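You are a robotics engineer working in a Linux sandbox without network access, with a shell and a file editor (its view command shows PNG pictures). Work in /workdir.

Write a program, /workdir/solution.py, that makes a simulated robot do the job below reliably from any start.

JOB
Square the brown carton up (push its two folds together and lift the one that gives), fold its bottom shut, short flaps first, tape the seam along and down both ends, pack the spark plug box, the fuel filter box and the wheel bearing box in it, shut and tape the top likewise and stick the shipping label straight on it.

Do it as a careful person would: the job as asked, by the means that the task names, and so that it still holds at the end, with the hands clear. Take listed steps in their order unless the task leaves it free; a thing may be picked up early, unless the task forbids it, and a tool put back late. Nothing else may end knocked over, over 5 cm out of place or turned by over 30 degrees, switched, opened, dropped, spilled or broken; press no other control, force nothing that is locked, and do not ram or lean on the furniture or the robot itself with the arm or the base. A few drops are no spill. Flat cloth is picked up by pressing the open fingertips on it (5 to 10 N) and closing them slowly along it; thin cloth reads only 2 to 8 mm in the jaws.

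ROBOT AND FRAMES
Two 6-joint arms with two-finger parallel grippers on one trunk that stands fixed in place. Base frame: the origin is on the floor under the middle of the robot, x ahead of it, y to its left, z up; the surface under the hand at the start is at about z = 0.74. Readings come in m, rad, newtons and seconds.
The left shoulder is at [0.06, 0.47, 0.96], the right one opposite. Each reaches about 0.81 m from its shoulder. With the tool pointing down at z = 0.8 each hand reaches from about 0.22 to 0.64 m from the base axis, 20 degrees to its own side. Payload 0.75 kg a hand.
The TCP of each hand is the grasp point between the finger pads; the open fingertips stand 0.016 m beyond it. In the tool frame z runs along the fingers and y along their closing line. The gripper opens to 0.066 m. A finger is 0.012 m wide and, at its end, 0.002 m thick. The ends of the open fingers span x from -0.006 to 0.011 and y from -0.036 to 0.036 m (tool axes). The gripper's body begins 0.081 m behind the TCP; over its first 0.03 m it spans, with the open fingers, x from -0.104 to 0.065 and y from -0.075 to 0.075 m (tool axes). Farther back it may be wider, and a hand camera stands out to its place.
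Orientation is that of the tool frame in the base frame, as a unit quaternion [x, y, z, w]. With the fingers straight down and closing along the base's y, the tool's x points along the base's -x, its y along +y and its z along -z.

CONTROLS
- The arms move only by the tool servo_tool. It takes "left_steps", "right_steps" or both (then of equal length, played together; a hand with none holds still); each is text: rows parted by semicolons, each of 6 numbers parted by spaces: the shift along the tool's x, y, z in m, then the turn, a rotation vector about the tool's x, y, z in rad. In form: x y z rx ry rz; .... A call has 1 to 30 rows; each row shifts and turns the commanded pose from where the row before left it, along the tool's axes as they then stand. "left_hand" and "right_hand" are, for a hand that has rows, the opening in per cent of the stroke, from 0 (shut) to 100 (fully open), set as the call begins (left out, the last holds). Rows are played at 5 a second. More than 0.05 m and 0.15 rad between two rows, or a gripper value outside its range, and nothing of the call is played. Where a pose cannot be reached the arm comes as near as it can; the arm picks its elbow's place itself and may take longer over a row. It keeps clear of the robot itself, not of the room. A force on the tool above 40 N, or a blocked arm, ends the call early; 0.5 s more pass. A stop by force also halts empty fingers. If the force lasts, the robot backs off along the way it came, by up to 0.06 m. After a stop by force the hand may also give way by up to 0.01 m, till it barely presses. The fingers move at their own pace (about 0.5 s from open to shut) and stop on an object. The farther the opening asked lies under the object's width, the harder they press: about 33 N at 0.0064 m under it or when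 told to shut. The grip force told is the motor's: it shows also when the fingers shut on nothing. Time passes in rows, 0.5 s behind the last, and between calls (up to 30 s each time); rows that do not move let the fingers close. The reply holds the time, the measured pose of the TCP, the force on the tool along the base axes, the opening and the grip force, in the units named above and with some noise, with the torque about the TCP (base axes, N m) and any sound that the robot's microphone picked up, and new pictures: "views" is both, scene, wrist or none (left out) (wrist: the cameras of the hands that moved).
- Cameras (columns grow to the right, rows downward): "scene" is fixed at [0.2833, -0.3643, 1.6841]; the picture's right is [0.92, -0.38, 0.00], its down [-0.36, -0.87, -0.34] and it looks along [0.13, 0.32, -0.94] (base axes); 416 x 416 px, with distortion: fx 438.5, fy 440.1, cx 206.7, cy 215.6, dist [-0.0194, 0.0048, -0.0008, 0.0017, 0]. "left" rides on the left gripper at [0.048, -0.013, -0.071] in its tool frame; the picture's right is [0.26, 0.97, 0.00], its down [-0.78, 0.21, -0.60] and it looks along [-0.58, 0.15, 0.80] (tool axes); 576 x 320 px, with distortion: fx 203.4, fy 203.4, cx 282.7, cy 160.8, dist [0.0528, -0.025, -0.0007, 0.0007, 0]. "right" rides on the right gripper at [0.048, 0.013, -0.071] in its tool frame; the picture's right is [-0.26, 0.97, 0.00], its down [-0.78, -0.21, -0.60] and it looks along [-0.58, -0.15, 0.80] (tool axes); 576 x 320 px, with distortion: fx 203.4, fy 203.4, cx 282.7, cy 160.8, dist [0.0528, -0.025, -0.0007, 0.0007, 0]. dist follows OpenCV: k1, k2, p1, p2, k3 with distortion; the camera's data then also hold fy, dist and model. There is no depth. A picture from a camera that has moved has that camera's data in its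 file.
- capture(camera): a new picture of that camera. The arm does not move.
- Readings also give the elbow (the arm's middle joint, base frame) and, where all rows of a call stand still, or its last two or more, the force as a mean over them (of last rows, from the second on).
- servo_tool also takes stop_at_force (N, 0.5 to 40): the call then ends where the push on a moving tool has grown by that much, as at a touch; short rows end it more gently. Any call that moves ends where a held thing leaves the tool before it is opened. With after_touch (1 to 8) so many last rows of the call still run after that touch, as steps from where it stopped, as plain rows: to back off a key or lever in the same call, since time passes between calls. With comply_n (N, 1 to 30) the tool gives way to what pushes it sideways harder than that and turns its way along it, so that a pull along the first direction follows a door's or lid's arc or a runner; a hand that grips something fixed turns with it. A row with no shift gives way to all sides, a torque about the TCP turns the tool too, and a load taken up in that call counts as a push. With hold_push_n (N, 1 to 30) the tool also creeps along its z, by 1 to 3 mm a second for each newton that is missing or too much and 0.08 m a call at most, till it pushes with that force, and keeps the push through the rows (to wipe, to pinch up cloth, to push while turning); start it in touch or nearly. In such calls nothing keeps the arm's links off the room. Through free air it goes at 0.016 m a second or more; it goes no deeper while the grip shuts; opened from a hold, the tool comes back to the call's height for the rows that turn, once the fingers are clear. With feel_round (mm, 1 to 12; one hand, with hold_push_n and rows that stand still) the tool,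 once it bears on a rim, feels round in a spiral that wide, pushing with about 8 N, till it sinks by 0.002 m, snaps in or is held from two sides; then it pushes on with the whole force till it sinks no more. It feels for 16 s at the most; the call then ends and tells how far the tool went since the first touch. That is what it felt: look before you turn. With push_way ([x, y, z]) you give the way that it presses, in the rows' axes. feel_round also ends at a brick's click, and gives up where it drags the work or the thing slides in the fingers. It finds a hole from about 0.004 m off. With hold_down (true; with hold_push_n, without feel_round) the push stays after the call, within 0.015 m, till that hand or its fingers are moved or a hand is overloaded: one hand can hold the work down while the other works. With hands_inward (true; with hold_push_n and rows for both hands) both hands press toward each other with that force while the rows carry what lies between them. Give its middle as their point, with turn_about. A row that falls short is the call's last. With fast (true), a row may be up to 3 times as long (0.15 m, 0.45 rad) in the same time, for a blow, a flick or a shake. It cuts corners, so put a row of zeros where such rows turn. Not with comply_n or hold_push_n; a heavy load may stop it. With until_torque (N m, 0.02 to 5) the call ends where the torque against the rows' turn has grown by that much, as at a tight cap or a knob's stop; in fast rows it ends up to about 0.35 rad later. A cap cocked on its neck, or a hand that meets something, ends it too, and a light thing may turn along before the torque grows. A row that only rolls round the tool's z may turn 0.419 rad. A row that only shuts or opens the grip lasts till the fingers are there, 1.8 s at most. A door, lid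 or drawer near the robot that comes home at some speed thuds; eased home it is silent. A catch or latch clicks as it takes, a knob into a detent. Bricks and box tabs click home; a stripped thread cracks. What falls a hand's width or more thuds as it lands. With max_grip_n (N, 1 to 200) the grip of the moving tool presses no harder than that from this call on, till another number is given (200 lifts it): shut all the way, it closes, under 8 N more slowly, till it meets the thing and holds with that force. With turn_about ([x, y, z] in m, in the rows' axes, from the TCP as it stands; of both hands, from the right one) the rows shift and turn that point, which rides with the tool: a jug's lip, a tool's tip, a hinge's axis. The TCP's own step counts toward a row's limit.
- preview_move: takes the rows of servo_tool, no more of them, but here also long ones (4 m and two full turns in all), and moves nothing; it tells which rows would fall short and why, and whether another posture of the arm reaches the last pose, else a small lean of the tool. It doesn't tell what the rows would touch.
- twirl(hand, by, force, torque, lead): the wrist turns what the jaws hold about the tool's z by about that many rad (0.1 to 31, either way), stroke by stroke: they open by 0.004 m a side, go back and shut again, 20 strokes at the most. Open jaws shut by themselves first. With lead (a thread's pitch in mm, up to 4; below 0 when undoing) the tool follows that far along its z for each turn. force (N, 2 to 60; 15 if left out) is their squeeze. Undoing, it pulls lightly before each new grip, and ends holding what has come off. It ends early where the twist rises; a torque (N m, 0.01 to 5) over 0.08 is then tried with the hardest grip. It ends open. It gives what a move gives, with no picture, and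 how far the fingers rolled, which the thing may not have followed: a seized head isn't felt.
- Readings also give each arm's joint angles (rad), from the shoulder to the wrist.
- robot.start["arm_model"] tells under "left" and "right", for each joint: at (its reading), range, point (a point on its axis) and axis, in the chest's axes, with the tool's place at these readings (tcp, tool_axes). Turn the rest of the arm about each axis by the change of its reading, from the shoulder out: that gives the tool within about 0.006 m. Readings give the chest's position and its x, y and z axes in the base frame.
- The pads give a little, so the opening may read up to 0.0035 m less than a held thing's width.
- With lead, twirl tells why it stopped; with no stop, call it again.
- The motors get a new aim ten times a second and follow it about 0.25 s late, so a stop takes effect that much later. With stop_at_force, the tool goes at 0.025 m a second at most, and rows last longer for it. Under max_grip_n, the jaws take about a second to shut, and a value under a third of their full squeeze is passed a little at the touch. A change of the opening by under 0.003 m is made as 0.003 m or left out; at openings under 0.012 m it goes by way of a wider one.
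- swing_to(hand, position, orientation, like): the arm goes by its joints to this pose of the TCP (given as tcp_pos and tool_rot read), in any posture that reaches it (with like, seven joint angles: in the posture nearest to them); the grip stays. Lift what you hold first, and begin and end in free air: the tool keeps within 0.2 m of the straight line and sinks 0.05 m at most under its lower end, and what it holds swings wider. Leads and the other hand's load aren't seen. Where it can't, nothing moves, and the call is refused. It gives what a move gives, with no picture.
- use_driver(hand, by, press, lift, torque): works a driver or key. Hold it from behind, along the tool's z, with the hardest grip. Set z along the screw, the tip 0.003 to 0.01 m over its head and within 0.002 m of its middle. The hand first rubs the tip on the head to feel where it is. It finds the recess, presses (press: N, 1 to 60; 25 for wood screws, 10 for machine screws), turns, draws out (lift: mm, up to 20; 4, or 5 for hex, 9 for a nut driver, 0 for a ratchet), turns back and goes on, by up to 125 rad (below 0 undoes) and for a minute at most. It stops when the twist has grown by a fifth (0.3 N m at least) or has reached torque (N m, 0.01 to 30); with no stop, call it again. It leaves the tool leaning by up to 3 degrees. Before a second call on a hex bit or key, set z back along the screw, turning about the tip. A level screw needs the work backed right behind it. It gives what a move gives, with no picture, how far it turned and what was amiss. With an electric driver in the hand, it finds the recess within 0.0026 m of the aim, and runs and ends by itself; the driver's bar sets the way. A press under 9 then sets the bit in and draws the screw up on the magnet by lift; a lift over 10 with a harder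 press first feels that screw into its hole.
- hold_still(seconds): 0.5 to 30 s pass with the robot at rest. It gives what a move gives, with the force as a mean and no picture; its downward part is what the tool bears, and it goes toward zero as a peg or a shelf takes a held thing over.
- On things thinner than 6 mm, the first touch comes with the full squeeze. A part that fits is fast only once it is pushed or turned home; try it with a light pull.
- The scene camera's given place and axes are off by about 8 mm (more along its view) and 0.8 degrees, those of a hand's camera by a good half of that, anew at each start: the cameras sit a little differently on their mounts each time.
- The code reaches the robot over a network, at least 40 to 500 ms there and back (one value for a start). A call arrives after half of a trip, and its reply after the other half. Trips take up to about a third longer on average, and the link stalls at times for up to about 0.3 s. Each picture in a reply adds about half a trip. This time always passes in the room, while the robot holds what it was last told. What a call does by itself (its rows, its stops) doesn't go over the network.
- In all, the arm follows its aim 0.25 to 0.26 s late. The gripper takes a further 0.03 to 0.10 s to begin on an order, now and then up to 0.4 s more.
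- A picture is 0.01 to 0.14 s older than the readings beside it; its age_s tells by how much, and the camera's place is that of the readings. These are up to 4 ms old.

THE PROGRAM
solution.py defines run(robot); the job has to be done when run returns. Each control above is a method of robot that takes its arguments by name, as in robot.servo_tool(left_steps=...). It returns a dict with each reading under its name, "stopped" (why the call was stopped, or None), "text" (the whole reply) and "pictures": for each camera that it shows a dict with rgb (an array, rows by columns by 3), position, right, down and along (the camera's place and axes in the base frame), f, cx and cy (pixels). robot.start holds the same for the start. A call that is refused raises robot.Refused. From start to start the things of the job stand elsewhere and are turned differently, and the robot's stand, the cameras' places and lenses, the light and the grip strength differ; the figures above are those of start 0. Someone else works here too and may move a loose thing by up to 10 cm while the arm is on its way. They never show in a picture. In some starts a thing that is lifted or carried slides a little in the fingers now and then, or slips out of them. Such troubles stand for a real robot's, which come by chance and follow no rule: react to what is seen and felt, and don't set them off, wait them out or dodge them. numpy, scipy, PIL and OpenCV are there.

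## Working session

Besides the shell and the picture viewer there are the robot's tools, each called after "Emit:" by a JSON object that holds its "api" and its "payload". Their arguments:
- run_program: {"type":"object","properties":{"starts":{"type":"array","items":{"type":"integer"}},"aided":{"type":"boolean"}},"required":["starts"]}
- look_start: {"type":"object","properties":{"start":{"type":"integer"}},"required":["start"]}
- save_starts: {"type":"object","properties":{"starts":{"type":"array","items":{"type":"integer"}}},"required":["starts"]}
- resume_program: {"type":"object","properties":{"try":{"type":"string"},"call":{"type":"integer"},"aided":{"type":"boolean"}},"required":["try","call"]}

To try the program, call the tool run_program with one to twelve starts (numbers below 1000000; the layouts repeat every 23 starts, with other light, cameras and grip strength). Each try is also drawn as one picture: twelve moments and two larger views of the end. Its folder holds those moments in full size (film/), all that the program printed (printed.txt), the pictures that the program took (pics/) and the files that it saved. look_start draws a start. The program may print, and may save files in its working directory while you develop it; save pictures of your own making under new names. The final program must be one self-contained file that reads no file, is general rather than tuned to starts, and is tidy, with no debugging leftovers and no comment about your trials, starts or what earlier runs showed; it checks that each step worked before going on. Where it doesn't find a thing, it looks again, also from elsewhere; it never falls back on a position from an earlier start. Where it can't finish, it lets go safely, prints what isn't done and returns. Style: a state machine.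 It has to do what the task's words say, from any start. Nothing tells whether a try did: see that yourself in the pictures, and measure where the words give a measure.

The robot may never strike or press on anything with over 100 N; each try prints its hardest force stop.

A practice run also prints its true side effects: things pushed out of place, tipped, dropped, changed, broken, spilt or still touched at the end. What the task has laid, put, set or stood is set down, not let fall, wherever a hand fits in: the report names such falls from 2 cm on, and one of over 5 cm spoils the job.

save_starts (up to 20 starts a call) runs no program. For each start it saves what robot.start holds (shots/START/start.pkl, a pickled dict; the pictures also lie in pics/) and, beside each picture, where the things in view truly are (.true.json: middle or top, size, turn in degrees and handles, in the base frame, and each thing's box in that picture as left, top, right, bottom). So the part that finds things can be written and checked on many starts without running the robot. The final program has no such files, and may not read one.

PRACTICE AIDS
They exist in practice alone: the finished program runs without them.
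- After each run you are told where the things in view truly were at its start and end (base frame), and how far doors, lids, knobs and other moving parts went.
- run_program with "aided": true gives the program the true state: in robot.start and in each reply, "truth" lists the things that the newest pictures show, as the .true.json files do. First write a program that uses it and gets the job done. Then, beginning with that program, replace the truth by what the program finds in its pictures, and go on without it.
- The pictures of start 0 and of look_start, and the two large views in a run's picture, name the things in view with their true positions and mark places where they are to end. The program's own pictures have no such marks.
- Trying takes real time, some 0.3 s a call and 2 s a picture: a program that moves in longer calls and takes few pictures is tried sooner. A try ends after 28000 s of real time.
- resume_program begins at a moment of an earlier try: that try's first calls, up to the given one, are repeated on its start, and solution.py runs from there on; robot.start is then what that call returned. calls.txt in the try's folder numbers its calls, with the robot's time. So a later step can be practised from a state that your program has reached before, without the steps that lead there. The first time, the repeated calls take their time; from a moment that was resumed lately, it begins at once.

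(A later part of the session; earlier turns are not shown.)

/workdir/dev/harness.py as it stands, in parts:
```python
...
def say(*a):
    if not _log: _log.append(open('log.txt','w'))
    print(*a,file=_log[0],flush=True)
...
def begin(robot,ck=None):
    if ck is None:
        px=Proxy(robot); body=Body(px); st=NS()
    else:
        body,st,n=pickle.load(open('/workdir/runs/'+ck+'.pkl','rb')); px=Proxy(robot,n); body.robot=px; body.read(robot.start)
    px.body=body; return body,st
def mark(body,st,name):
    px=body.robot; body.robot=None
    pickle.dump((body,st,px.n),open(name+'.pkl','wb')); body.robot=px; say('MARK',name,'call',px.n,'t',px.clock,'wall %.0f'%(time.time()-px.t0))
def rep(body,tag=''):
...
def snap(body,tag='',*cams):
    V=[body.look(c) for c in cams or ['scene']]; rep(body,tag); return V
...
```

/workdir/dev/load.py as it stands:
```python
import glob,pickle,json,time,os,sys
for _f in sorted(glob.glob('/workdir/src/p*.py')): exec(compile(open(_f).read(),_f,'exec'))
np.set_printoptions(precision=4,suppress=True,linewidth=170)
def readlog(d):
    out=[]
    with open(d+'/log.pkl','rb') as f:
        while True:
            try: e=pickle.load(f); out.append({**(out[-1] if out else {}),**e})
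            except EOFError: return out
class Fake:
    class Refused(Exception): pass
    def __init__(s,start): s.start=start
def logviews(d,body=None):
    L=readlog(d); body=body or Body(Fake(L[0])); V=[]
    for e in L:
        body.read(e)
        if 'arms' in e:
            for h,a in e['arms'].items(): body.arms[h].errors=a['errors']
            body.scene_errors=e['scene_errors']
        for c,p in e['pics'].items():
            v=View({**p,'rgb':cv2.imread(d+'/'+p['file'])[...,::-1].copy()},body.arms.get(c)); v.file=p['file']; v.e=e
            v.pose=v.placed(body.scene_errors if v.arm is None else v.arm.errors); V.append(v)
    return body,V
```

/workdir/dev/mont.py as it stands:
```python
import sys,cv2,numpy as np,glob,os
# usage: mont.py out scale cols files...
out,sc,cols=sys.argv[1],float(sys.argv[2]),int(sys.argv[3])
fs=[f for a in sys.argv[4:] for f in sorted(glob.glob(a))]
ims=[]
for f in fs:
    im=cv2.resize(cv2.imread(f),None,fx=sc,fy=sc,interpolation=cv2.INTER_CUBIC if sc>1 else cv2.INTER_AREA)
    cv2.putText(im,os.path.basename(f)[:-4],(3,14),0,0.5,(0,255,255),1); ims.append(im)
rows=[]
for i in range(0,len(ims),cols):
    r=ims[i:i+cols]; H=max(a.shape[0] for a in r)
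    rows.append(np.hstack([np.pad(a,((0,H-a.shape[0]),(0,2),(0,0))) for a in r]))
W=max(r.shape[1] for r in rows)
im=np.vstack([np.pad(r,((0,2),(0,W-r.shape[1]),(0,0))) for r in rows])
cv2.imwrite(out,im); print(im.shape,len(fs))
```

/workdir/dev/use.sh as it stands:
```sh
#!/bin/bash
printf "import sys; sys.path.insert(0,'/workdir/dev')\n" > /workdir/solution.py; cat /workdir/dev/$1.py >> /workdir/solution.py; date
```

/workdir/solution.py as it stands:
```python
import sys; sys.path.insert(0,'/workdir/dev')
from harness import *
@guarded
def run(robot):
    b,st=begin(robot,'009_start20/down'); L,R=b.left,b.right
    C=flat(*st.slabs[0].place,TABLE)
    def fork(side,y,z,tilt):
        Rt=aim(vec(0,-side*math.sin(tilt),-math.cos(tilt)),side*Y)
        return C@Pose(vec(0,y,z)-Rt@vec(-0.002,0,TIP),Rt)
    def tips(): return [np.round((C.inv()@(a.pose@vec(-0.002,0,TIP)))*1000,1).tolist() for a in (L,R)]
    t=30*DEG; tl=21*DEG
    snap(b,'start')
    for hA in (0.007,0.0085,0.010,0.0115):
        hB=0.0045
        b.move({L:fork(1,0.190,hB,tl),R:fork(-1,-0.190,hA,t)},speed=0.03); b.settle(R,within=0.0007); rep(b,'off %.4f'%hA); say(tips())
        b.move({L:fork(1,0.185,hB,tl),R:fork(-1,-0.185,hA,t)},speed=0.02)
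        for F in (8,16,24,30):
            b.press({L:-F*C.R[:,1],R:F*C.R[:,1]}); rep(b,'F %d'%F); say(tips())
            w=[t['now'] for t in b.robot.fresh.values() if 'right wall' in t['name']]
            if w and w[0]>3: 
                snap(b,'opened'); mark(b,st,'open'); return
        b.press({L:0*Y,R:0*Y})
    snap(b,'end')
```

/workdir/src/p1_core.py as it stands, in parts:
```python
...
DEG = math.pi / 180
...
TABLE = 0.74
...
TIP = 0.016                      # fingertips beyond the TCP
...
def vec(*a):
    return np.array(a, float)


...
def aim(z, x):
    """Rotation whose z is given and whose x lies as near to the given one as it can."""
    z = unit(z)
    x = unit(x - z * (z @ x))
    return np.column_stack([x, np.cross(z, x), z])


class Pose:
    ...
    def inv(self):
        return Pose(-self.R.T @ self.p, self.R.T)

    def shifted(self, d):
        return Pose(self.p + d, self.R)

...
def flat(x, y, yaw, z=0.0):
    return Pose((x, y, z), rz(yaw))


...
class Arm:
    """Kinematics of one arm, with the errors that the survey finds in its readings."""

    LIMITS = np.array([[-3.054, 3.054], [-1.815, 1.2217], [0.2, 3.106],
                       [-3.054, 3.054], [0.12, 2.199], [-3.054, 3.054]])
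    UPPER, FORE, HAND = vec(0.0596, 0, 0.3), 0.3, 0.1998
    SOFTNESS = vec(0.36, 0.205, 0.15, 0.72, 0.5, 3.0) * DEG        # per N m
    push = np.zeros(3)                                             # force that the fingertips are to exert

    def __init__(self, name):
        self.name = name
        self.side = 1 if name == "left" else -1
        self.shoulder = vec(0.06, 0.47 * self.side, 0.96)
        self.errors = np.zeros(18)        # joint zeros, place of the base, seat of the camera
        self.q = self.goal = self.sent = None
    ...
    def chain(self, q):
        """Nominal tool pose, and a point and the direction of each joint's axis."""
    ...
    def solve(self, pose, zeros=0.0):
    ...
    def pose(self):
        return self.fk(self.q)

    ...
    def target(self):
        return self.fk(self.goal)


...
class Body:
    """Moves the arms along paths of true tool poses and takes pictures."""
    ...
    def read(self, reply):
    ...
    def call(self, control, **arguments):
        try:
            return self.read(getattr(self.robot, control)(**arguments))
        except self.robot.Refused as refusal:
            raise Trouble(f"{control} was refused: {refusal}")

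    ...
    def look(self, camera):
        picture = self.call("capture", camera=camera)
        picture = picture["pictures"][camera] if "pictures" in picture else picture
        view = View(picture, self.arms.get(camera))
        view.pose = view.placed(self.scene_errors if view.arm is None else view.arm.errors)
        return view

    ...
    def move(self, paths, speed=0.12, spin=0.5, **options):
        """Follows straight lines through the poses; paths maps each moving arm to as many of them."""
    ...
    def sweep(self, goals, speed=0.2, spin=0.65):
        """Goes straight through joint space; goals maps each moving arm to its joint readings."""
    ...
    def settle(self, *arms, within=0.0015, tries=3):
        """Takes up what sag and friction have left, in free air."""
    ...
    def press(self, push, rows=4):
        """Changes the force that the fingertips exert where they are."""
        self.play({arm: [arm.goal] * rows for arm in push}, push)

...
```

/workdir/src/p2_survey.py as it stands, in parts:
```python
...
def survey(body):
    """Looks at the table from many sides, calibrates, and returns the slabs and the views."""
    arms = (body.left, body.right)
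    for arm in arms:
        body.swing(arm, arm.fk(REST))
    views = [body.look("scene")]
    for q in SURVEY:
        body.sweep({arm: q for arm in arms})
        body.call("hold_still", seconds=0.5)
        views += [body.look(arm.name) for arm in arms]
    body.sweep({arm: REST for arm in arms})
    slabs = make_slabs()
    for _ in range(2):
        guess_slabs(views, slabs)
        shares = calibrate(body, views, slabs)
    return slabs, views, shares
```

Emit:
{"api": "resume_program", "payload": {"try": "009_start20", "call": 49, "aided": true}}

```text
start 20: the program ran to its end; ended at 132 s after 42 calls; force stops 0; side effects: pk carton left bottom is still touched; picture: runs/010_start20/film.png
truly, at the start (base frame, m): brown carton middle [0.465, 0.105, 0.742], turned -90.0 degrees; spark plug box middle [0.355, -0.325, 0.759], turned -90.0 degrees; brown carton inside top [0.42, 0.105, 0.818], turned -90.0 degrees; fuel filter box middle [0.43, -0.35, 0.763], turned -90.0 degrees; wheel bearing box middle [0.435, -0.24, 0.758], turned -90.0 degrees; shipping label middle [0.56, -0.315, 0.821], turned -90.0 degrees; spares board middle [0.48, -0.295, 0.743], turned -90.0 degrees; label feeder middle [0.586, -0.315, 0.783], turned -90.0 degrees; brown carton left bottom flap middle [0.38, 0.14, 0.748], turned to 0.0 degrees (shut 90.0, open 0.0); brown carton front bottom flap middle [0.376, 0.105, 0.742], turned to 0.0 degrees (shut 90.0, open 0.0); brown carton left wall middle [0.465, 0.14, 0.748], turned to 2.0 degrees (shut 90.0, open 0.0); brown carton back bottom flap middle [0.376, -0.045, 0.751], turned to 0.0 degrees (shut 90.0, open 0.0); brown carton back wall middle [0.465, -0.045, 0.751], turned to 178.0 degrees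 (shut 90.0, open 0.0); brown carton right bottom flap middle [0.38, -0.08, 0.744], turned to -0.0 degrees (shut 90.0, open 0.0); brown carton left top flap middle [0.55, 0.14, 0.748], turned to 0.0 degrees (shut 90.0, open 0.0); brown carton front top flap middle [0.554, 0.105, 0.742], turned to 0.0 degrees (shut 90.0, open 0.0)
truly, at the end (base frame, m): brown carton middle [0.48, 0.149, 0.742], turned -90.0 degrees; spark plug box middle [0.355, -0.325, 0.759], turned -90.0 degrees; brown carton inside top [0.435, 0.149, 0.818], turned -90.0 degrees; fuel filter box middle [0.43, -0.35, 0.763], turned -90.0 degrees; wheel bearing box middle [0.435, -0.24, 0.758], turned -90.0 degrees; shipping label middle [0.56, -0.315, 0.821], turned -90.0 degrees; brown carton left wall middle [0.48, 0.184, 0.748], turned to 2.0 degrees (shut 90.0, open 0.0); brown carton left bottom flap middle [0.395, 0.184, 0.748], turned to 0.2 degrees (shut 90.0, open 0.0); brown carton front bottom flap middle [0.391, 0.149, 0.742], turned to 0.0 degrees (shut 90.0, open 0.0); brown carton left top flap middle [0.565, 0.184, 0.748], turned to 0.0 degrees (shut 90.0, open 0.0); brown carton front top flap middle [0.568, 0.149, 0.742], turned to 0.0 degrees (shut 90.0, open 0.0); brown carton right wall middle [0.479, -0.036, 0.744], turned to 2.0 degrees (shut 90.0, open 0.0); tape gun board middle [0.48, 0.341, 0.743], turned -90.0 degrees; spares board middle [0.48, -0.295, 0.743], turned -90.0 degrees; red tape gun middle [0.479, 0.341, 0.775], turned 0.0 degrees; brown carton right bottom flap middle [0.394, -0.036, 0.744], turned to -0.0 degrees (shut 90.0, open 0.0)
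truly, parts that move: brown carton left bottom flap turns from 90 (shut) to 0 (open) degrees: 0 at the start, 0 to 0.2 on the way, 0.2 at the end; brown carton front bottom flap turns from 90 (shut) to 0 (open) degrees: 0 at the start, 0 to 0 on the way, 0 at the end; brown carton left wall turns from 90 (shut) to 0 (open) degrees: 2 at the start, 2 to 2 on the way, 2 at the end; brown carton back bottom flap turns from 90 (shut) to 0 (open) degrees: 0 at the start, 0 to 0 on the way, 0 at the end; brown carton back wall turns from 90 (shut) to 0 (open) degrees: 178 at the start, 178 to 178 on the way, 178 at the end; brown carton right bottom flap turns from 90 (shut) to 0 (open) degrees: -0 at the start, -0 to -0 on the way, -0 at the end; brown carton left top flap turns from 90 (shut) to 0 (open) degrees: 0 at the start, 0 to 0 on the way, 0 at the end; brown carton front top flap turns from 90 (shut) to 0 (open) degrees: 0 at the start, 0 to 0 on the way, 0 at the end
```

```bash
cd /workdir && cut -c1-170 runs/010_start20/log.txt
```

```text
50 start l e[-3, 1, -2] F[-8, 4, 7] w66 r e[-2, 0, 0] F[-7, -5, 7] w66 |  Bw:178 Lb:0 Lt:0 Lw:2 Rb:-0 Rt:-0 Rw:2 C[0.465, 0.105, 0.742] y-90 t0
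54 off 0.0070 l e[1, 0, -1] F[-7, 4, 2] w66 r e[-1, -1, -2] F[2, 2, 4] w66 |  Bw:178 Lb:0 Lt:0 Lw:2 Rb:-0 Rt:-0 Rw:2 C[0.465, 0.105, 0.742] y-90 t0
[[0.6, 189.7, 3.0], [-0.8, -190.9, 4.8]]
56 F 8 l e[1, -2, 0] F[-8, 11, 6] w66 r e[0, 2, -1] F[-2, -9, 3] w66 |  Bw:178 Lb:0 Lt:0 Lw:2 Rb:-0 Rt:-0 Rw:2 C[0.465, 0.104, 0.742] y-90 t0
[[0.7, 183.3, 4.6], [-0.5, -183.3, 6.5]]
57 F 16 l e[1, -5, 1] F[-6, 17, 7] w66 r e[0, 2, 0] F[-3, -18, 3] w66 |  Bw:178 Lb:0 Lt:0 Lw:2 Rb:-0 Rt:-0 Rw:2 C[0.466, 0.105, 0.742] y-89 t0
[[0.6, 180.2, 5.9], [-0.4, -183.1, 6.6]]
58 F 24 l e[1, -6, 2] F[-5, 23, 8] w66 r e[0, 3, 0] F[-3, -26, 4] w66 |  Bw:178 Lb:0 Lt:0 Lw:2 Rb:-0 Rt:-0 Rw:2 C[0.466, 0.105, 0.742] y-89 t0
[[0.5, 178.5, 6.7], [-0.3, -181.9, 7.2]]
59 F 30 l e[-1, -14, 5] F[-2, 12, 5] w66 r e[0, 4, 1] F[-3, -21, 3] w66 |  Bw:178 Fb:0 Lb:-0 Lt:0 Lw:2 Rb:0 Rt:-0 Rw:2 C[0.466, 0.107, 0.742] y-89 t0
[[-0.6, 170.9, 9.8], [-0.5, -180.9, 7.6]]
64 off 0.0085 l e[0, -7, 6] F[7, -6, 5] w66 r e[0, 0, 0] F[-9, -5, 4] w66 |  Fb:0 Ft:0 Lb:0 Lt:0 Lw:2 Rb:-0 Rw:2 C[0.474, 0.151, 0.742] y-90 t0
[[-0.1, 183.1, 10.1], [0.3, -190.3, 8.3]]
66 F 8 l e[1, -8, 6] F[-6, 7, 8] w66 r e[-4, 9, 2] F[-6, -4, 3] w66 |  Fb:0 Ft:0 Lb:0 Lt:0 Lw:2 Rb:-0 Rw:2 C[0.475, 0.145, 0.742] y-90 t0
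[[0.8, 176.7, 10.4], [-4.1, -175.7, 10.4]]
67 F 16 l e[-4, -20, 7] F[-6, 4, 4] w66 r e[-8, 20, 5] F[-8, -4, 2] w66 |  Bw:178 Fb:0 Ft:0 Lb:0 Lt:0 Lw:2 Rb:-0 Rt:-0 Rw:2 C[0.471, 0.136, 0.742] y-89 t0
[[-3.9, 164.9, 11.2], [-7.9, -164.8, 13.3]]
68 F 24 l e[-11, -31, 7] F[-8, 4, 3] w66 r e[-14, 30, 6] F[-6, -4, 3] w66 |  Bb:0 Bw:178 Fb:0 Ft:0 Lb:0 Lt:0 Lw:2 Rb:-0 Rt:-0 Rw:2 C[0.47, 0.133, 0.742] y-88 t0
[[-11.1, 153.7, 11.8], [-14.8, -154.6, 14.5]]
69 F 30 l e[-14, -38, 7] F[-8, 4, 2] w66 r e[-19, 38, 7] F[-6, -4, 2] w66 |  Bb:0 Bw:178 Fb:0 Ft:0 Lb:0 Lt:0 Lw:2 Rb:-0 Rt:-0 Rw:2 C[0.47, 0.135, 0.742] y-89 t0
[[-14.5, 146.8, 12.1], [-19.1, -146.9, 16.1]]
74 off 0.0100 l e[3, -7, 6] F[8, -7, 4] w66 r e[0, -2, -1] F[3, 0, 2] w66 |  Fb:0 Ft:0 Lb:0 Lt:0 Lw:2 Rb:-0 Rw:2 C[0.473, 0.15, 0.742] y-90 t0
[[2.7, 183.3, 10.2], [-0.4, -191.6, 9.0]]
76 F 8 l e[0, -8, 6] F[-7, 7, 8] w66 r e[-3, 10, 2] F[-7, -4, 3] w66 |  Fb:0 Ft:0 Lb:0 Lt:0 Lw:2 Rb:-0 Rw:2 C[0.472, 0.145, 0.742] y-89 t0
[[0.6, 176.7, 10.4], [-3.5, -175.2, 12.4]]
77 F 16 l e[-5, -22, 7] F[-1, 1, 4] w66 r e[-10, 19, 3] F[-7, -4, 2] w66 |  Bw:178 Fb:0 Ft:0 Lb:0 Lt:0 Lw:2 Rb:-0 Rt:-0 Rw:2 C[0.47, 0.138, 0.742] y-88 t0
[[-4.6, 162.8, 11.4], [-9.9, -165.6, 13.2]]
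78 F 24 l e[-10, -31, 7] F[-9, 6, 3] w66 r e[-15, 30, 5] F[-7, -5, 2] w66 |  Bb:0 Bw:178 Fb:0 Ft:0 Lb:0 Lt:0 Lw:2 Rb:-0 Rt:-0 Rw:2 C[0.47, 0.138, 0.742] y-88 t0
[[-10.5, 153.1, 12.0], [-15.2, -155.0, 15.5]]
79 F 30 l e[-14, -39, 7] F[-6, 4, 2] w66 r e[-18, 38, 7] F[-4, -3, 1] w66 |  Bb:0 Bw:178 Fb:0 Ft:0 Lb:0 Lt:0 Lw:2 Rb:-0 Rt:-0 Rw:2 C[0.47, 0.138, 0.742] y-88 t0
[[-14.8, 145.9, 11.9], [-18.8, -146.9, 17.7]]
84 off 0.0115 l e[2, -7, 5] F[8, -6, 4] w66 r e[3, 1, 3] F[-2, -1, -5] w66 |  Fb:0 Ft:0 Lb:0 Lt:0 Lw:2 Rb:-0 Rw:2 C[0.477, 0.151, 0.742] y-90 t0
[[1.9, 183.3, 9.5], [3.0, -188.7, 14.8]]
86 F 8 l e[1, -8, 6] F[-8, 7, 8] w66 r e[-3, 11, 6] F[-5, -4, 0] w66 |  Fb:0 Ft:0 Lb:0 Lt:0 Lw:2 Rb:-0 Rw:2 C[0.476, 0.146, 0.742] y-90 t0
[[1.4, 176.6, 10.7], [-2.6, -173.7, 17.4]]
87 F 16 l e[-4, -20, 6] F[-5, 4, 4] w66 r e[-8, 23, 8] F[-4, -4, 0] w66 |  Bw:178 Fb:0 Ft:0 Lb:0 Lt:0 Lw:2 Rb:-0 Rw:2 C[0.474, 0.138, 0.742] y-89 t0
[[-4.4, 164.6, 10.8], [-8.1, -162.2, 19.9]]
88 F 24 l e[-10, -31, 7] F[-7, 4, 3] w66 r e[-13, 32, 10] F[-4, -2, -1] w66 |  Bb:0 Bw:178 Fb:0 Ft:0 Lb:0 Lt:0 Lw:2 Rb:-0 Rt:-0 Rw:2 C[0.473, 0.136, 0.742] y-88 t0
[[-9.9, 153.9, 12.0], [-13.0, -152.6, 21.9]]
89 F 30 l e[-13, -38, 8] F[-8, 4, 2] w66 r e[-17, 40, 12] F[-4, -3, -1] w66 |  Bb:0 Bw:178 Fb:0 Ft:0 Lb:0 Lt:0 Lw:2 Rb:-0 Rt:-0 Rw:2 C[0.473, 0.136, 0.742] y-88 t0
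[[-13.2, 146.9, 13.0], [-17.6, -144.9, 23.8]]
91 end l e[1, -11, 6] F[-6, -2, 9] w66 r e[3, 8, 8] F[3, 2, 1] w66 |  Fb:0 Ft:0 Lb:0 Lt:0 Lw:2 Rb:-0 Rw:2 C[0.48, 0.149, 0.742] y-90 t0
```

```bash
cd /workdir && cat > /tmp/stiff.py <<'E'
import sys; sys.path.insert(0,'/workdir/dev')
from load import *
for d in ('runs/010_start20',):
    L=readlog(d); b=Body(Fake(L[0])); rows=[]
    for h in ('left','right'):
        a=b.arms[h]
        for i,e in enumerate(L):
            if e['call']!='servo_tool': continue
            b.read(e); tool,P,A=a.chain(a.q)
            F=np.array(e[h+'_ft_force']); M=np.array(e[h+'_wrist_torque'])
            tau=((np.cross(tool.p-P,F)+M)*A).sum(1)
            s=e['arms'][h]; qc=a.solve(Pose(s['sent'],s['sentR']))
            rows.append(np.r_[tau,(a.q-qc)/DEG])
    rows=np.array(rows); n=len(rows)//2
    for part in (rows[:n],rows[n:]):
      for j in range(6):
        k=np.polyfit(part[:,j],part[:,6+j],1); print(j,k,'rms',np.std(part[:,6+j]-np.polyval(k,part[:,j])),'range',part[:,j].min(),part[:,j].max())
E
python3 /tmp/stiff.py; python3 dev/mont.py v/a.png 1 2 runs/010_start20/film/*0[3-4]*.png; ls runs/010_start20/film
```

```text
0 [ 0.4613 -0.037 ] rms 0.37325719494019133 range -7.840510107350522 3.1627159553015916
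1 [-0.0485  0.4153] rms 0.43322702528345225 range -4.490866834993621 1.1453064559864041
2 [0.1767 0.1453] rms 0.2027558658162451 range -5.625742937570838 3.751078517326321
3 [ 0.6067 -0.1429] rms 0.3207335792132011 range -2.6314544801333444 1.5300479147429944
4 [-0.072   0.1012] rms 0.2183139843288311 range -1.77559946544409 2.692212505251569
5 [3.9901 0.0222] rms 0.3973264951153961 range -0.2870459356058925 0.36854616985459343
0 [ 0.3728 -0.1328] rms 0.39520817270638575 range -9.34695073613417 1.2767119376979394
1 [0.4545 1.0654] rms 0.6208825208847061 range -2.611536941861794 2.9945941884165626
2 [0.1774 0.2271] rms 0.13457547070477593 range -2.5521343666560674 4.864373167599992
3 [ 0.7196 -0.0881] rms 0.37939038041950446 range -3.0765660557231156 0.5963157674572338
4 [-0.0502 -0.0904] rms 0.17253468833063149 range -1.9217229330450807 1.6493822305415868
5 [ 0.4052 -0.2544] rms 0.27432296506077974 range -0.14435032326491304 0.0949918165068111
(804, 1284, 3) 3
00_65s.png
01_73s.png
02_80s.png
03_80s.png
04_85s.png
05_92s.png
06_103s.png
07_109s.png
08_116s.png
09_122s.png
10_131s.png
11_132s.png
```

```bash
cd /workdir && sed -i 's/SOFTNESS = vec(0.36, 0.205, 0.15, 0.72, 0.5, 3.0)/SOFTNESS = vec(0.38, 0.205, 0.17, 0.68, 0.3, 3.5)/' src/p1_core.py && cat > dev/e4.py <<'E'
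from harness import *
@guarded
def run(robot):
    b,st=begin(robot,'009_start20/down'); L,R=b.left,b.right
    snap(b,'start')
    def fork(side,y,z,tilt):
        Rt=aim(vec(0,-side*math.sin(tilt),-math.cos(tilt)),side*Y)
        return C@Pose(vec(0,y,z+max(0,0.012*math.sin(tilt)-z))-Rt@vec(-0.002,0,TIP),Rt)
    def tips(): return [np.round((C.inv()@(a.pose@vec(-0.002,0,TIP)))*1000,1).tolist() for a in (L,R)]
    for tl,t,hA in ((16,16,3),(10,10,3),(10,22,8.5),(10,30,9.5),(0,0,2),(16,30,8)):
        c=b.robot.truth['brown carton']; yaw=(c['yaw']+90)*DEG; C=flat(*c['centre'][:2],yaw,TABLE)@Pose((0,-0.075,0))
        tl*=DEG; t*=DEG; hA/=1000; hB=0
        b.move({L:fork(1,0.196,0.015,tl),R:fork(-1,-0.196,0.015,t)},speed=0.03)
        b.move({L:fork(1,0.191,hB,tl),R:fork(-1,-0.191,hA,t)},speed=0.03); b.settle(R,within=0.0007); rep(b,'off %.0f %.0f %.4f'%(tl/DEG,t/DEG,hA)); say(tips())
        b.move({L:fork(1,0.185,hB,tl),R:fork(-1,-0.185,hA,t)},speed=0.02,push={L:-3*Z})
        for F in (10,20,30):
            b.press({L:-F*C.R[:,1]-5*Z,R:F*C.R[:,1]}); rep(b,'F %d'%F); say(tips())
            w=[t['now'] for t in b.robot.fresh.values() if 'right wall' in t['name']]
            if w and w[0]>3: 
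                snap(b,'opened'); mark(b,st,'open'); return
        if t==16*DEG: b.look('left'); b.look('right'); b.look('scene')
        b.press({L:0*Y,R:0*Y})
        b.move({L:L.target.shifted(0.008*Y),R:R.target.shifted(-0.008*Y)},speed=0.03)
    snap(b,'end')
E
dev/use.sh e4
```

```text
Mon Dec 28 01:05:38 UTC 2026
```

Emit:
{"api": "resume_program", "payload": {"try": "009_start20", "call": 49, "aided": true}}

```text
start 20: the program ran to its end; ended at 145 s after 54 calls; force stops 1, the hardest at 41 N; side effects: pk goods is still touched; picture: runs/011_start20/film.png
truly, at the start (base frame, m): brown carton middle [0.465, 0.105, 0.742], turned -90.0 degrees; spark plug box middle [0.355, -0.325, 0.759], turned -90.0 degrees; brown carton inside top [0.42, 0.105, 0.818], turned -90.0 degrees; fuel filter box middle [0.43, -0.35, 0.763], turned -90.0 degrees; wheel bearing box middle [0.435, -0.24, 0.758], turned -90.0 degrees; shipping label middle [0.56, -0.315, 0.821], turned -90.0 degrees; spares board middle [0.48, -0.295, 0.743], turned -90.0 degrees; label feeder middle [0.586, -0.315, 0.783], turned -90.0 degrees; brown carton left bottom flap middle [0.38, 0.14, 0.748], turned to 0.0 degrees (shut 90.0, open 0.0); brown carton front bottom flap middle [0.376, 0.105, 0.742], turned to 0.0 degrees (shut 90.0, open 0.0); brown carton left wall middle [0.465, 0.14, 0.748], turned to 2.0 degrees (shut 90.0, open 0.0); brown carton back bottom flap middle [0.376, -0.045, 0.751], turned to 0.0 degrees (shut 90.0, open 0.0); brown carton back wall middle [0.465, -0.045, 0.751], turned to 178.0 degrees (shut 90.0, open 0.0); brown carton right bottom flap middle [0.38, -0.08, 0.744], turned to -0.0 degrees (shut 90.0, open 0.0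); brown carton left top flap middle [0.55, 0.14, 0.748], turned to 0.0 degrees (shut 90.0, open 0.0); brown carton front top flap middle [0.554, 0.105, 0.742], turned to 0.0 degrees (shut 90.0, open 0.0)
truly, at the end (base frame, m): brown carton middle [0.462, 0.075, 0.742], turned -90.0 degrees; spark plug box middle [0.355, -0.325, 0.759], turned -90.0 degrees; brown carton inside top [0.417, 0.075, 0.818], turned -90.0 degrees; fuel filter box middle [0.43, -0.35, 0.763], turned -90.0 degrees; wheel bearing box middle [0.435, -0.247, 0.758], turned -87.0 degrees; shipping label middle [0.56, -0.315, 0.821], turned -90.0 degrees; brown carton left wall middle [0.462, 0.11, 0.748], turned to 2.0 degrees (shut 90.0, open 0.0); brown carton right wall middle [0.462, -0.11, 0.744], turned to 2.0 degrees (shut 90.0, open 0.0); spares board middle [0.48, -0.295, 0.743], turned -90.0 degrees; brown carton left top flap middle [0.546, 0.11, 0.748], turned to 0.0 degrees (shut 90.0, open 0.0); brown carton left bottom flap middle [0.377, 0.11, 0.748], turned to 0.0 degrees (shut 90.0, open 0.0); brown carton right bottom flap middle [0.377, -0.11, 0.744], turned to 0.0 degrees (shut 90.0, open 0.0); brown carton back wall middle [0.462, -0.075, 0.751], turned to 178.0 degrees (shut 90.0, open 0.0); brown carton front top flap middle [0.55, 0.075, 0.742], turned to 0.0 degrees (shut 90.0, open 0.0); brown carton front bottom flap middle [0.373, 0.075, 0.742], turned to 0.0 degrees (shut 90.0, open 0.0); brown carton back top flap middle [0.551, -0.075, 0.751], turned to 0.0 degrees (shut 90.0, open 0.0)
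truly, parts that move: brown carton left bottom flap turns from 90 (shut) to 0 (open) degrees: 0 at the start, 0 to 0 on the way, 0 at the end; brown carton front bottom flap turns from 90 (shut) to 0 (open) degrees: 0 at the start, 0 to 0 on the way, 0 at the end; brown carton left wall turns from 90 (shut) to 0 (open) degrees: 2 at the start, 2 to 2 on the way, 2 at the end; brown carton back bottom flap turns from 90 (shut) to 0 (open) degrees: 0 at the start, 0 to 0 on the way, 0 at the end; brown carton back wall turns from 90 (shut) to 0 (open) degrees: 178 at the start, 178 to 178 on the way, 178 at the end; brown carton right bottom flap turns from 90 (shut) to 0 (open) degrees: -0 at the start, -0 to -0 on the way, 0 at the end; brown carton left top flap turns from 90 (shut) to 0 (open) degrees: 0 at the start, 0 to 0 on the way, 0 at the end; brown carton front top flap turns from 90 (shut) to 0 (open) degrees: 0 at the start, 0 to 0 on the way, 0 at the end
```

```bash
cd /workdir && cut -c1-170 runs/011_start20/log.txt | sed 's/ [BFLR][bt]:-\?0//g'
```

```text
50 start l e[-3, 1, -2] F[-8, 4, 7] w66 r e[-2, 0, 0] F[-7, -5, 7] w66 |  Bw:178 Lw:2 Rw:2 C[0.465, 0.105, 0.742] y-90 t0
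55 off 16 16 0.0030 l e[2, -1, 0] F[-6, 4, 3] w66 r e[-1, 1, -1] F[0, -1, 4] w66 |  Bw:178 Lw:2 Rw:2 C[0.465, 0.105, 0.742] y-90 t0
[[1.9, 189.6, 3.8], [-1.1, -190.2, 2.7]]
57 F 10 l e[-1, -1, -2] F[-10, 14, 6] w66 r e[-1, 2, 0] F[-11, -18, 4] w66 |  Bw:178 Lw:2 Rw:2 C[0.464, 0.103, 0.742] y-90 t0
[[-0.5, 184.5, 0.9], [-1.5, -183.2, 3.1]]
58 F 20 l e[-1, -1, -2] F[-5, 24, 7] w66 r e[-1, 2, -1] F[-12, -29, 3] w66 |  Bw:178 Lw:2 Rw:2 C[0.464, 0.103, 0.742] y-90 t0
[[-0.9, 184.2, 0.8], [-1.5, -183.4, 2.5]]
59 F 30 l e[0, -1, -2] F[-1, 30, 7] w66 r e[-2, 2, -1] F[-8, -35, 3] w66 |  Bw:178 Lw:2 Rw:2 C[0.465, 0.103, 0.742] y-90 t0
[[-0.1, 183.8, 1.3], [-1.9, -183.5, 2.5]]
69 off 10 10 0.0030 l e[1, -1, 0] F[-5, 4, 3] w66 r e[-1, -1, -1] F[-9, -5, 2] w66 |  Bw:178 Lw:2 Rw:2 C[0.465, 0.103, 0.742] y-90 t0
[[1.5, 189.9, 2.3], [-0.9, -191.6, 2.1]]
71 F 10 l e[0, 0, -2] F[-11, 16, 5] w66 r e[-1, 2, 1] F[-4, -14, 5] w66 |  Bw:178 Lw:2 Rw:2 C[0.466, 0.102, 0.742] y-90 t0
[[-0.6, 185.6, -0.1], [-0.9, -183.0, 4.4]]
72 F 20 l e[0, 0, -2] F[-2, 23, 6] w66 r e[-2, 2, 1] F[-8, -26, 4] w66 |  Bw:178 Lw:2 Rw:2 C[0.466, 0.102, 0.742] y-90 t0
[[-0.3, 185.3, 0.1], [-2.0, -182.9, 4.5]]
73 F 30 l e[0, 0, -2] F[-4, 32, 8] w66 r e[-1, 3, 2] F[-4, -32, 4] w66 |  Bw:178 Lw:2 Rw:2 C[0.466, 0.102, 0.742] y-90 t0
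[[-0.2, 185.5, 0.1], [-0.8, -182.5, 5.0]]
80 off 10 22 0.0085 l e[1, -2, 0] F[-8, 5, 4] w66 r e[-1, -1, 0] F[6, 4, -6] w66 |  Bw:178 Lw:2 Rw:2 C[0.466, 0.102, 0.742] y-90 t0
[[0.9, 189.1, 2.5], [-0.6, -192.2, 8.6]]
82 F 10 l e[-5, -11, -2] F[-10, 6, 3] w66 r e[-2, 13, 7] F[-8, -5, 3] w66 |  Bw:178 Lw:2 Rw:2 C[0.467, 0.09, 0.743] y-91 t1
[[-5.3, 174.4, 0.0], [-2.2, -172.1, 15.4]]
83 F 20 l e[-11, -24, -2] F[-8, 7, 2] w66 r e[-9, 28, 10] F[-8, -5, 2] w66 |  Bw:178 Lw:2 Rw:2 C[0.467, 0.076, 0.742] y-91 t0
[[-11.4, 161.0, 0.5], [-9.5, -156.9, 18.6]]
84 F 30 l e[-12, -25, -1] F[-8, 16, 2] w66 r e[-19, 41, 11] F[-5, -4, 0] w66 |  Bw:178 Lw:2 Rw:2 C[0.465, 0.075, 0.742] y-91 t0
[[-11.8, 159.6, 1.3], [-19.0, -143.3, 19.7]]
91 off 10 30 0.0095 l e[1, -2, 0] F[-6, 4, 3] w66 r e[4, 1, 2] F[13, 4, 8] w65 |  Bw:178 Lw:2 Rw:2 C[0.461, 0.075, 0.742] y-90 t0
[[0.8, 188.8, 2.0], [3.7, -190.4, 12.0]]
93 F 10 l e[0, 0, -3] F[-9, 19, 6] w66 r e[0, 3, 2] F[0, -11, 7] w66 |  Bw:178 Lw:2 Rw:2 C[0.462, 0.075, 0.742] y-90 t0
[[0.2, 185.6, -0.5], [-0.2, -182.3, 11.1]]
94 F 20 l e[0, 1, -3] F[-11, 28, 6] w66 r e[0, 3, 2] F[-6, -20, 10] w66 |  Bw:178 Lw:2 Rw:2 C[0.462, 0.075, 0.742] y-90 t0
[[0.1, 186.1, -0.7], [0.5, -181.9, 11.6]]
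95 F 30 l e[1, 1, -2] F[1, 32, 9] w66 r e[0, 3, 2] F[-5, -32, 7] w66 |  Bw:178 Lw:2 Rw:2 C[0.462, 0.075, 0.742] y-90 t0
[[1.1, 185.8, -0.4], [0.5, -181.6, 11.6]]
102 off 0 0 0.0020 l e[1, -3, 0] F[-7, 6, 4] w66 r e[0, -2, 2] F[-14, -15, 32] w66 |  Bw:178 Lw:2 Rw:2 C[0.461, 0.075, 0.742] y-90 t0
[[1.4, 188.2, -0.3], [0.2, -193.0, 4.2]]
  #103 stops so far: 1, the hardest at 41 N
  #103 stopped in row 2 (right hand): the force on the tool passed its limit at 41 N (the readings are from after the stop); the commanded pose is now the measured one
48, in run
    try: f(robot)
         ~^^^^^^^
  File "solution.py", line 16, in run
    b.move({L:fork(1,0.185,hB,tl),R:fork(-1,-0.185,hA,t)},speed=0.02,push={L:-3*Z})
    ~~~~~~^^^^^^^^^^^^^^^^^^^^^^^^^^^^^^^^^^^^^^^^^^^^^^^^^^^^^^^^^^^^^^^^^^^^^^^^^
  File "/workdir/src/p1_core.py", line 365, in move
    self.play(joints, **options)
    ~~~~~~~~~^^^^^^^^^^^^^^^^^^^
  File "/workdir/src/p1_core.py", line 347, in play
    self.check(self.call("servo_tool", views="none", **texts, **options), joints)
    ~~~~~~~~~~^^^^^^^^^^^^^^^^^^^^^^^^^^^^^^^^^^^^^^^^^^^^^^^^^^^^^^^^^^^^^^^^^^^
  File "/workdir/src/p1_core.py", line 326, in check
    raise Trouble(f"the move was stopped: {reply['stopped']}")
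load.Trouble: the move was stopped: stopped in row 2 (right hand): the force on the tool passed its limit at 41 N (the readings are from after the stop); the commanded po
```

```bash
cd /workdir && cat > dev/e4.py <<'E'
from harness import *
@guarded
def run(robot):
    b,st=begin(robot,'009_start20/down'); L,R=b.left,b.right
    snap(b,'start')
    def fork(side,y,z,tilt):
        Rt=aim(vec(0,-side*math.sin(tilt),-math.cos(tilt)),side*Y)
        return C@Pose(vec(0,y,z+max(0,0.012*math.sin(tilt)-z))-Rt@vec(-0.002,0,TIP),Rt)
    def tips(): return [np.round((C.inv()@(a.pose@vec(-0.002,0,TIP)))*1000,1).tolist() for a in (L,R)]
    def opened():
        w=[t['now'] for t in b.robot.fresh.values() if 'right wall' in t['name']]
        if w and w[0]>3: 
            snap(b,'opened'); mark(b,st,'open'); return True
    for tl,t,hA in ((16,16,3),(16,8,2),(20,0,2),(16,22,6.5)):
        c=b.robot.truth['brown carton']; yaw=(c['yaw']+90)*DEG; C=flat(*c['centre'][:2],yaw,TABLE)@Pose((0,-0.075,0))
        tl*=DEG; t*=DEG; hA/=1000; hB=0
        b.move({L:fork(1,0.193,0.015,tl),R:fork(-1,-0.193,0.015,t)},speed=0.03)
        b.move({L:fork(1,0.191,hB,tl),R:fork(-1,-0.191,hA,t)},speed=0.03); b.settle(R,within=0.0007); rep(b,'off %.0f %.0f %.4f'%(tl/DEG,t/DEG,hA)); say(tips())
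        b.move({L:fork(1,0.184,hB,tl),R:fork(-1,-0.183,hA,t)},speed=0.02,push={L:-3*Z})
        F=24
        b.press({L:-F*C.R[:,1]-5*Z,R:F*C.R[:,1]}); rep(b,'F %d'%F); say(tips())
        for dz in (0.004,0.008,0.014,0.025):
            b.move({R:fork(-1,-0.183,hA+dz,t)},speed=0.02); rep(b,'dz %.3f'%dz); say(tips())
            if opened(): return
        b.move({R:fork(-1,-0.183,hA+0.002,t)},speed=0.03)
        b.press({L:0*Y,R:0*Y})
        b.move({L:L.target.shifted(0.008*Y),R:R.target.shifted(-0.008*Y)},speed=0.03)
    snap(b,'end')
E
dev/use.sh e4; cat > dev/lg.sh <<'E'
#!/bin/bash
# show the log of the newest run (or $1)
d=${1:-$(ls -d /workdir/runs/* | tail -1)}; cut -c1-${2:-190} $d/log.txt | sed 's/ [BFLR][bt]:-\?0\b//g'
E
chmod +x dev/lg.sh
```

```text
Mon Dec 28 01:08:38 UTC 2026
```

Emit:
{"api": "resume_program", "payload": {"try": "009_start20", "call": 49, "aided": true}}

```text
start 20: the program ran to its end; ended at 107 s after 25 calls; force stops 0; side effects: pk carton is still touched; pk carton left is still touched; pk carton back is still touched; picture: runs/012_start20/film.png
truly, at the start (base frame, m): brown carton middle [0.465, 0.105, 0.742], turned -90.0 degrees; spark plug box middle [0.355, -0.325, 0.759], turned -90.0 degrees; brown carton inside top [0.42, 0.105, 0.818], turned -90.0 degrees; fuel filter box middle [0.43, -0.35, 0.763], turned -90.0 degrees; wheel bearing box middle [0.435, -0.24, 0.758], turned -90.0 degrees; shipping label middle [0.56, -0.315, 0.821], turned -90.0 degrees; spares board middle [0.48, -0.295, 0.743], turned -90.0 degrees; label feeder middle [0.586, -0.315, 0.783], turned -90.0 degrees; brown carton left bottom flap middle [0.38, 0.14, 0.748], turned to 0.0 degrees (shut 90.0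, open 0.0); brown carton front bottom flap middle [0.376, 0.105, 0.742], turned to 0.0 degrees (shut 90.0, open 0.0); brown carton left wall middle [0.465, 0.14, 0.748], turned to 2.0 degrees (shut 90.0, open 0.0); brown carton back bottom flap middle [0.376, -0.045, 0.751], turned to 0.0 degrees (shut 90.0, open 0.0); brown carton back wall middle [0.465, -0.045, 0.751], turned to 178.0 degrees (shut 90.0, open 0.0); brown carton right bottom flap middle [0.38, -0.08, 0.744], turned to -0.0 degrees (shut 90.0, open 0.0); brown carton left top flap middle [0.55, 0.14, 0.748], turned to 0.0 degrees (shut 90.0, open 0.0); brown carton front top flap middle [0.554, 0.105, 0.742], turned to 0.0 degrees (shut 90.0, open 0.0)
truly, at the end (base frame, m): brown carton middle [0.467, 0.102, 0.742], turned -90.0 degrees; spark plug box middle [0.355, -0.325, 0.759], turned -90.0 degrees; brown carton inside top [0.423, 0.102, 0.819], turned -90.0 degrees; fuel filter box middle [0.43, -0.35, 0.763], turned -90.0 degrees; wheel bearing box middle [0.435, -0.24, 0.758], turned -90.0 degrees; shipping label middle [0.56, -0.315, 0.821], turned -90.0 degrees; brown carton left wall middle [0.467, 0.138, 0.751], turned to 4.3 degrees (shut 90.0, open 0.0); brown carton right wall middle [0.467, -0.083, 0.747], turned to 4.3 degrees (shut 90.0, open 0.0); brown carton back wall middle [0.467, -0.047, 0.757], turned to 175.7 degrees (shut 90.0, open 0.0); brown carton right top flap middle [0.552, -0.083, 0.747], turned to -0.0 degrees (shut 90.0, open 0.0); brown carton left top flap middle [0.552, 0.137, 0.751], turned to 0.0 degrees (shut 90.0, open 0.0); brown carton left bottom flap middle [0.382, 0.138, 0.751], turned to 0.0 degrees (shut 90.0, open 0.0); brown carton right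 bottom flap middle [0.382, -0.083, 0.747], turned to -0.0 degrees (shut 90.0, open 0.0); tape gun board middle [0.48, 0.34, 0.743], turned -90.0 degrees; red tape gun middle [0.479, 0.34, 0.775], turned 0.0 degrees; spares board middle [0.48, -0.295, 0.743], turned -90.0 degrees
truly, parts that move: brown carton left bottom flap turns from 90 (shut) to 0 (open) degrees: 0 at the start, 0 to 0 on the way, 0 at the end; brown carton front bottom flap turns from 90 (shut) to 0 (open) degrees: 0 at the start, 0 to 0 on the way, 0 at the end; brown carton left wall turns from 90 (shut) to 0 (open) degrees: 2 at the start, 2 to 4.3 on the way, 4.3 at the end; brown carton back bottom flap turns from 90 (shut) to 0 (open) degrees: 0 at the start, 0 to 0 on the way, 0 at the end; brown carton back wall turns from 90 (shut) to 0 (open) degrees: 178 at the start, 175.7 to 178 on the way, 175.7 at the end; brown carton right bottom flap turns from 90 (shut) to 0 (open) degrees: -0 at the start, -0 to -0 on the way, -0 at the end; brown carton left top flap turns from 90 (shut) to 0 (open) degrees: 0 at the start, 0 to 0 on the way, 0 at the end; brown carton front top flap turns from 90 (shut) to 0 (open) degrees: 0 at the start, 0 to 0 on the way, 0 at the end
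```

```bash
cd /workdir && dev/lg.sh
```

```text
50 start l e[-3, 1, -2] F[-8, 4, 7] w66 r e[-2, 0, 0] F[-7, -5, 7] w66 |  Bw:178 Lw:2 Rw:2 C[0.465, 0.105, 0.742] y-90 t0
55 off 16 16 0.0030 l e[1, -1, 0] F[-7, 4, 3] w66 r e[0, 1, -1] F[2, 2, 6] w66 |  Bw:178 Lw:2 Rw:2 C[0.465, 0.105, 0.742] y-90 t0
[[0.9, 189.6, 3.2], [-0.5, -190.0, 2.7]]
57 F 24 l e[0, 0, -2] F[-6, 29, 6] w66 r e[-1, 1, 0] F[-8, -31, 3] w66 |  Bw:178 Lw:2 Rw:2 C[0.465, 0.104, 0.742] y-90 t0
[[-0.4, 184.2, 1.3], [-0.7, -182.2, 3.0]]
58 dz 0.004 l e[0, 0, -2] F[-6, 29, 7] w66 r e[-1, 1, -4] F[5, -22, -7] w66 |  Bw:178 Lw:2 Rw:2 C[0.465, 0.104, 0.742] y-90 t0
[[-0.4, 184.2, 1.3], [-0.9, -182.3, 3.0]]
59 dz 0.008 l e[0, 0, -2] F[-6, 29, 8] w66 r e[-1, 1, -3] F[4, -24, -7] w66 |  Bw:178 Lw:2 Rw:2 C[0.465, 0.104, 0.743] y-90 t1
[[-0.0, 184.0, 0.9], [-0.8, -182.1, 7.8]]
60 dz 0.014 l e[0, 1, -2] F[-5, 28, 8] w66 r e[0, 1, -2] F[5, -23, -6] w66 |  Bw:178 Lw:2 Rw:2 C[0.465, 0.104, 0.745] y-90 t2
[[0.5, 184.8, 0.9], [0.1, -181.6, 14.6]]
61 dz 0.025 l e[0, 1, -2] F[-5, 29, 8] w66 r e[0, 2, -1] F[2, -23, -5] w66 |  Bw:178 Lw:2 Rw:2 C[0.465, 0.104, 0.749] y-90 t4
[[0.5, 184.8, 0.9], [0.4, -181.3, 27.2]]
69 off 16 8 0.0020 l e[3, 0, 1] F[-6, 3, 3] w66 r e[-1, 0, 0] F[10, 6, -5] w66 |  Bw:178 Lw:2 Rw:2 C[0.467, 0.103, 0.742] y-90 t0
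[[2.8, 191.2, 4.4], [-1.2, -190.9, 1.7]]
71 F 24 l e[0, 1, -2] F[-10, 30, 7] w66 r e[1, 0, 2] F[-9, -32, 4] w66 |  Bw:178 Lw:2 Rw:2 C[0.467, 0.102, 0.742] y-90 t0
[[0.0, 184.8, 1.2], [1.1, -183.1, 3.8]]
72 dz 0.004 l e[1, 1, -2] F[-8, 30, 6] w66 r e[1, 0, -2] F[3, -25, -7] w66 |  Bw:178 Lw:2 Rw:2 C[0.467, 0.102, 0.742] y-90 t0
[[0.8, 184.7, 1.6], [1.0, -183.0, 4.2]]
73 dz 0.008 l e[0, 1, -3] F[-8, 29, 6] w66 r e[1, 0, -1] F[2, -25, -6] w66 |  Bw:176 Lw:4 Rw:4 C[0.467, 0.102, 0.742] y-90 t0
[[0.4, 184.9, 0.7], [1.4, -182.9, 9.2]]
74 opened l e[0, 1, -3] F[-8, 29, 6] w66 r e[1, 0, -1] F[2, -25, -6] w66 |  Bw:176 Lw:4 Rw:4 C[0.467, 0.102, 0.742] y-90 t0
MARK open call 74 t 107.0 wall 39
```

```bash
cd /workdir && cat > dev/e5.py <<'E'
from harness import *
@guarded
def run(robot):
    b,st=begin(robot,'012_start20/open'); L,R=b.left,b.right
    snap(b,'start')
    c=b.robot.truth['brown carton']; yaw=(c['yaw']+90)*DEG; C=flat(*c['centre'][:2],yaw,TABLE)@Pose((0,-0.075,0))
    def fork(side,y,z,tilt):
        Rt=aim(vec(0,-side*math.sin(tilt),-math.cos(tilt)),side*Y)
        return C@Pose(vec(0,y,z+max(0,0.012*math.sin(tilt)-z))-Rt@vec(-0.002,0,TIP),Rt)
    def arc(a,out=0):
        a*=DEG
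        return fork(-1,-0.035-0.148*math.cos(a)-0.0035*math.sin(a)-out,-0.001+0.15*math.sin(a),8*DEG)
    u=C.R[:,1]
    for a,F in ((8,16),(14,8),(22,4),(30,3),(40,2)):
        b.move({R:arc(a)},speed=0.04,push={L:-F*u-4*Z,R:F*u}); rep(b,'a %d'%a)
    snap(b,'40'); mark(b,st,'a40')
    b.move({L:L.target.shifted(0.01*u+0.01*Z)},push={L:0*Z,R:0*Z}); rep(b,'left off')
    b.move({L:L.target.shifted(0.05*u+0.12*Z)}); b.sweep({L:REST})
    for a in (50,60,70,80,90):
        b.move({R:[arc(a-5),arc(a)]},speed=0.04); rep(b,'a %d'%a)
    snap(b,'90')
    b.move({R:arc(90,0.04)},speed=0.04); snap(b,'back')
    b.call('hold_still',seconds=3); snap(b,'later')
E
dev/use.sh e5
```

```text
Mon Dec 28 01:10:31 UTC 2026
```

Emit:
{"api": "resume_program", "payload": {"try": "012_start20", "call": 74, "aided": true}}

```text
start 20: the program ran to its end; ended at 108 s after 1 calls; force stops 0; side effects: pk carton is still touched; pk carton left is still touched; pk carton back is still touched; picture: runs/013_start20/film.png
truly, at the start (base frame, m): brown carton middle [0.465, 0.105, 0.742], turned -90.0 degrees; spark plug box middle [0.355, -0.325, 0.759], turned -90.0 degrees; brown carton inside top [0.42, 0.105, 0.818], turned -90.0 degrees; fuel filter box middle [0.43, -0.35, 0.763], turned -90.0 degrees; wheel bearing box middle [0.435, -0.24, 0.758], turned -90.0 degrees; shipping label middle [0.56, -0.315, 0.821], turned -90.0 degrees; spares board middle [0.48, -0.295, 0.743], turned -90.0 degrees; label feeder middle [0.586, -0.315, 0.783], turned -90.0 degrees; brown carton left bottom flap middle [0.38, 0.14, 0.748], turned to 0.0 degrees (shut 90.0, open 0.0); brown carton front bottom flap middle [0.376, 0.105, 0.742], turned to 0.0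 degrees (shut 90.0, open 0.0); brown carton left wall middle [0.465, 0.14, 0.748], turned to 2.0 degrees (shut 90.0, open 0.0); brown carton back bottom flap middle [0.376, -0.045, 0.751], turned to 0.0 degrees (shut 90.0, open 0.0); brown carton back wall middle [0.465, -0.045, 0.751], turned to 178.0 degrees (shut 90.0, open 0.0); brown carton right bottom flap middle [0.38, -0.08, 0.744], turned to -0.0 degrees (shut 90.0, open 0.0); brown carton left top flap middle [0.55, 0.14, 0.748], turned to 0.0 degrees (shut 90.0, open 0.0); brown carton front top flap middle [0.554, 0.105, 0.742], turned to 0.0 degrees (shut 90.0, open 0.0)
truly, at the end (base frame, m): brown carton middle [0.467, 0.102, 0.742], turned -90.0 degrees; spark plug box middle [0.355, -0.325, 0.759], turned -90.0 degrees; brown carton inside top [0.423, 0.102, 0.819], turned -90.0 degrees; fuel filter box middle [0.43, -0.35, 0.763], turned -90.0 degrees; wheel bearing box middle [0.435, -0.24, 0.758], turned -90.0 degrees; shipping label middle [0.56, -0.315, 0.821], turned -90.0 degrees; brown carton left wall middle [0.467, 0.138, 0.751], turned to 4.3 degrees (shut 90.0, open 0.0); brown carton right wall middle [0.467, -0.083, 0.747], turned to 4.3 degrees (shut 90.0, open 0.0); brown carton back wall middle [0.467, -0.047, 0.757], turned to 175.7 degrees (shut 90.0, open 0.0); brown carton right top flap middle [0.552, -0.083, 0.747], turned to -0.0 degrees (shut 90.0, open 0.0); brown carton left top flap middle [0.552, 0.137, 0.751], turned to 0.0 degrees (shut 90.0, open 0.0); brown carton left bottom flap middle [0.382, 0.138, 0.751], turned to 0.0 degrees (shut 90.0, open 0.0); brown carton right bottom flap middle [0.382, -0.083, 0.747], turned to -0.0 degrees (shut 90.0, open 0.0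); tape gun board middle [0.48, 0.34, 0.743], turned -90.0 degrees; red tape gun middle [0.479, 0.34, 0.775], turned 0.0 degrees; spares board middle [0.48, -0.295, 0.743], turned -90.0 degrees
truly, parts that move: brown carton left bottom flap turns from 90 (shut) to 0 (open) degrees: 0 at the start, 0 to 0 on the way, 0 at the end; brown carton front bottom flap turns from 90 (shut) to 0 (open) degrees: 0 at the start, 0 to 0 on the way, 0 at the end; brown carton left wall turns from 90 (shut) to 0 (open) degrees: 2 at the start, 2 to 4.3 on the way, 4.3 at the end; brown carton back bottom flap turns from 90 (shut) to 0 (open) degrees: 0 at the start, 0 to 0 on the way, 0 at the end; brown carton back wall turns from 90 (shut) to 0 (open) degrees: 178 at the start, 175.7 to 178 on the way, 175.7 at the end; brown carton right bottom flap turns from 90 (shut) to 0 (open) degrees: -0 at the start, -0 to -0 on the way, -0 at the end; brown carton left top flap turns from 90 (shut) to 0 (open) degrees: 0 at the start, 0 to 0 on the way, 0 at the end; brown carton front top flap turns from 90 (shut) to 0 (open) degrees: 0 at the start, 0 to 0 on the way, 0 at the end
```

```bash
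cd /workdir && dev/lg.sh
```

```text
75 start l e[0, 1, -3] F[-9, 30, 8] w66 r e[1, 0, -1] F[2, -25, -7] w66 |  Bw:176 Lw:4 Rw:4 C[0.467, 0.102, 0.742] y-90 t0
Traceback (most recent call last):
  File "/workdir/dev/harness.py", line 48, in run
    try: f(robot)
         ~^^^^^^^
  File "solution.py", line 16, in run
    b.move({R:arc(a)},speed=0.04,push={L:-F*u-4*Z,R:F*u}); rep(b,'a %d'%a)
    ~~~~~~^^^^^^^^^^^^^^^^^^^^^^^^^^^^^^^^^^^^^^^^^^^^^^^
  File "/workdir/src/p1_core.py", line 365, in move
    self.play(joints, **options)
    ~~~~~~~~~^^^^^^^^^^^^^^^^^^^
  File "/workdir/src/p1_core.py", line 331, in play
    ramps = {arm: np.linspace(arm.push, force, len(joints[arm]) + 1)[1:] for arm, force in (push or {}).items()}
                                                   ~~~~~~^^^^^
KeyError: <load.Arm object at 0x7f273fde5400>
```

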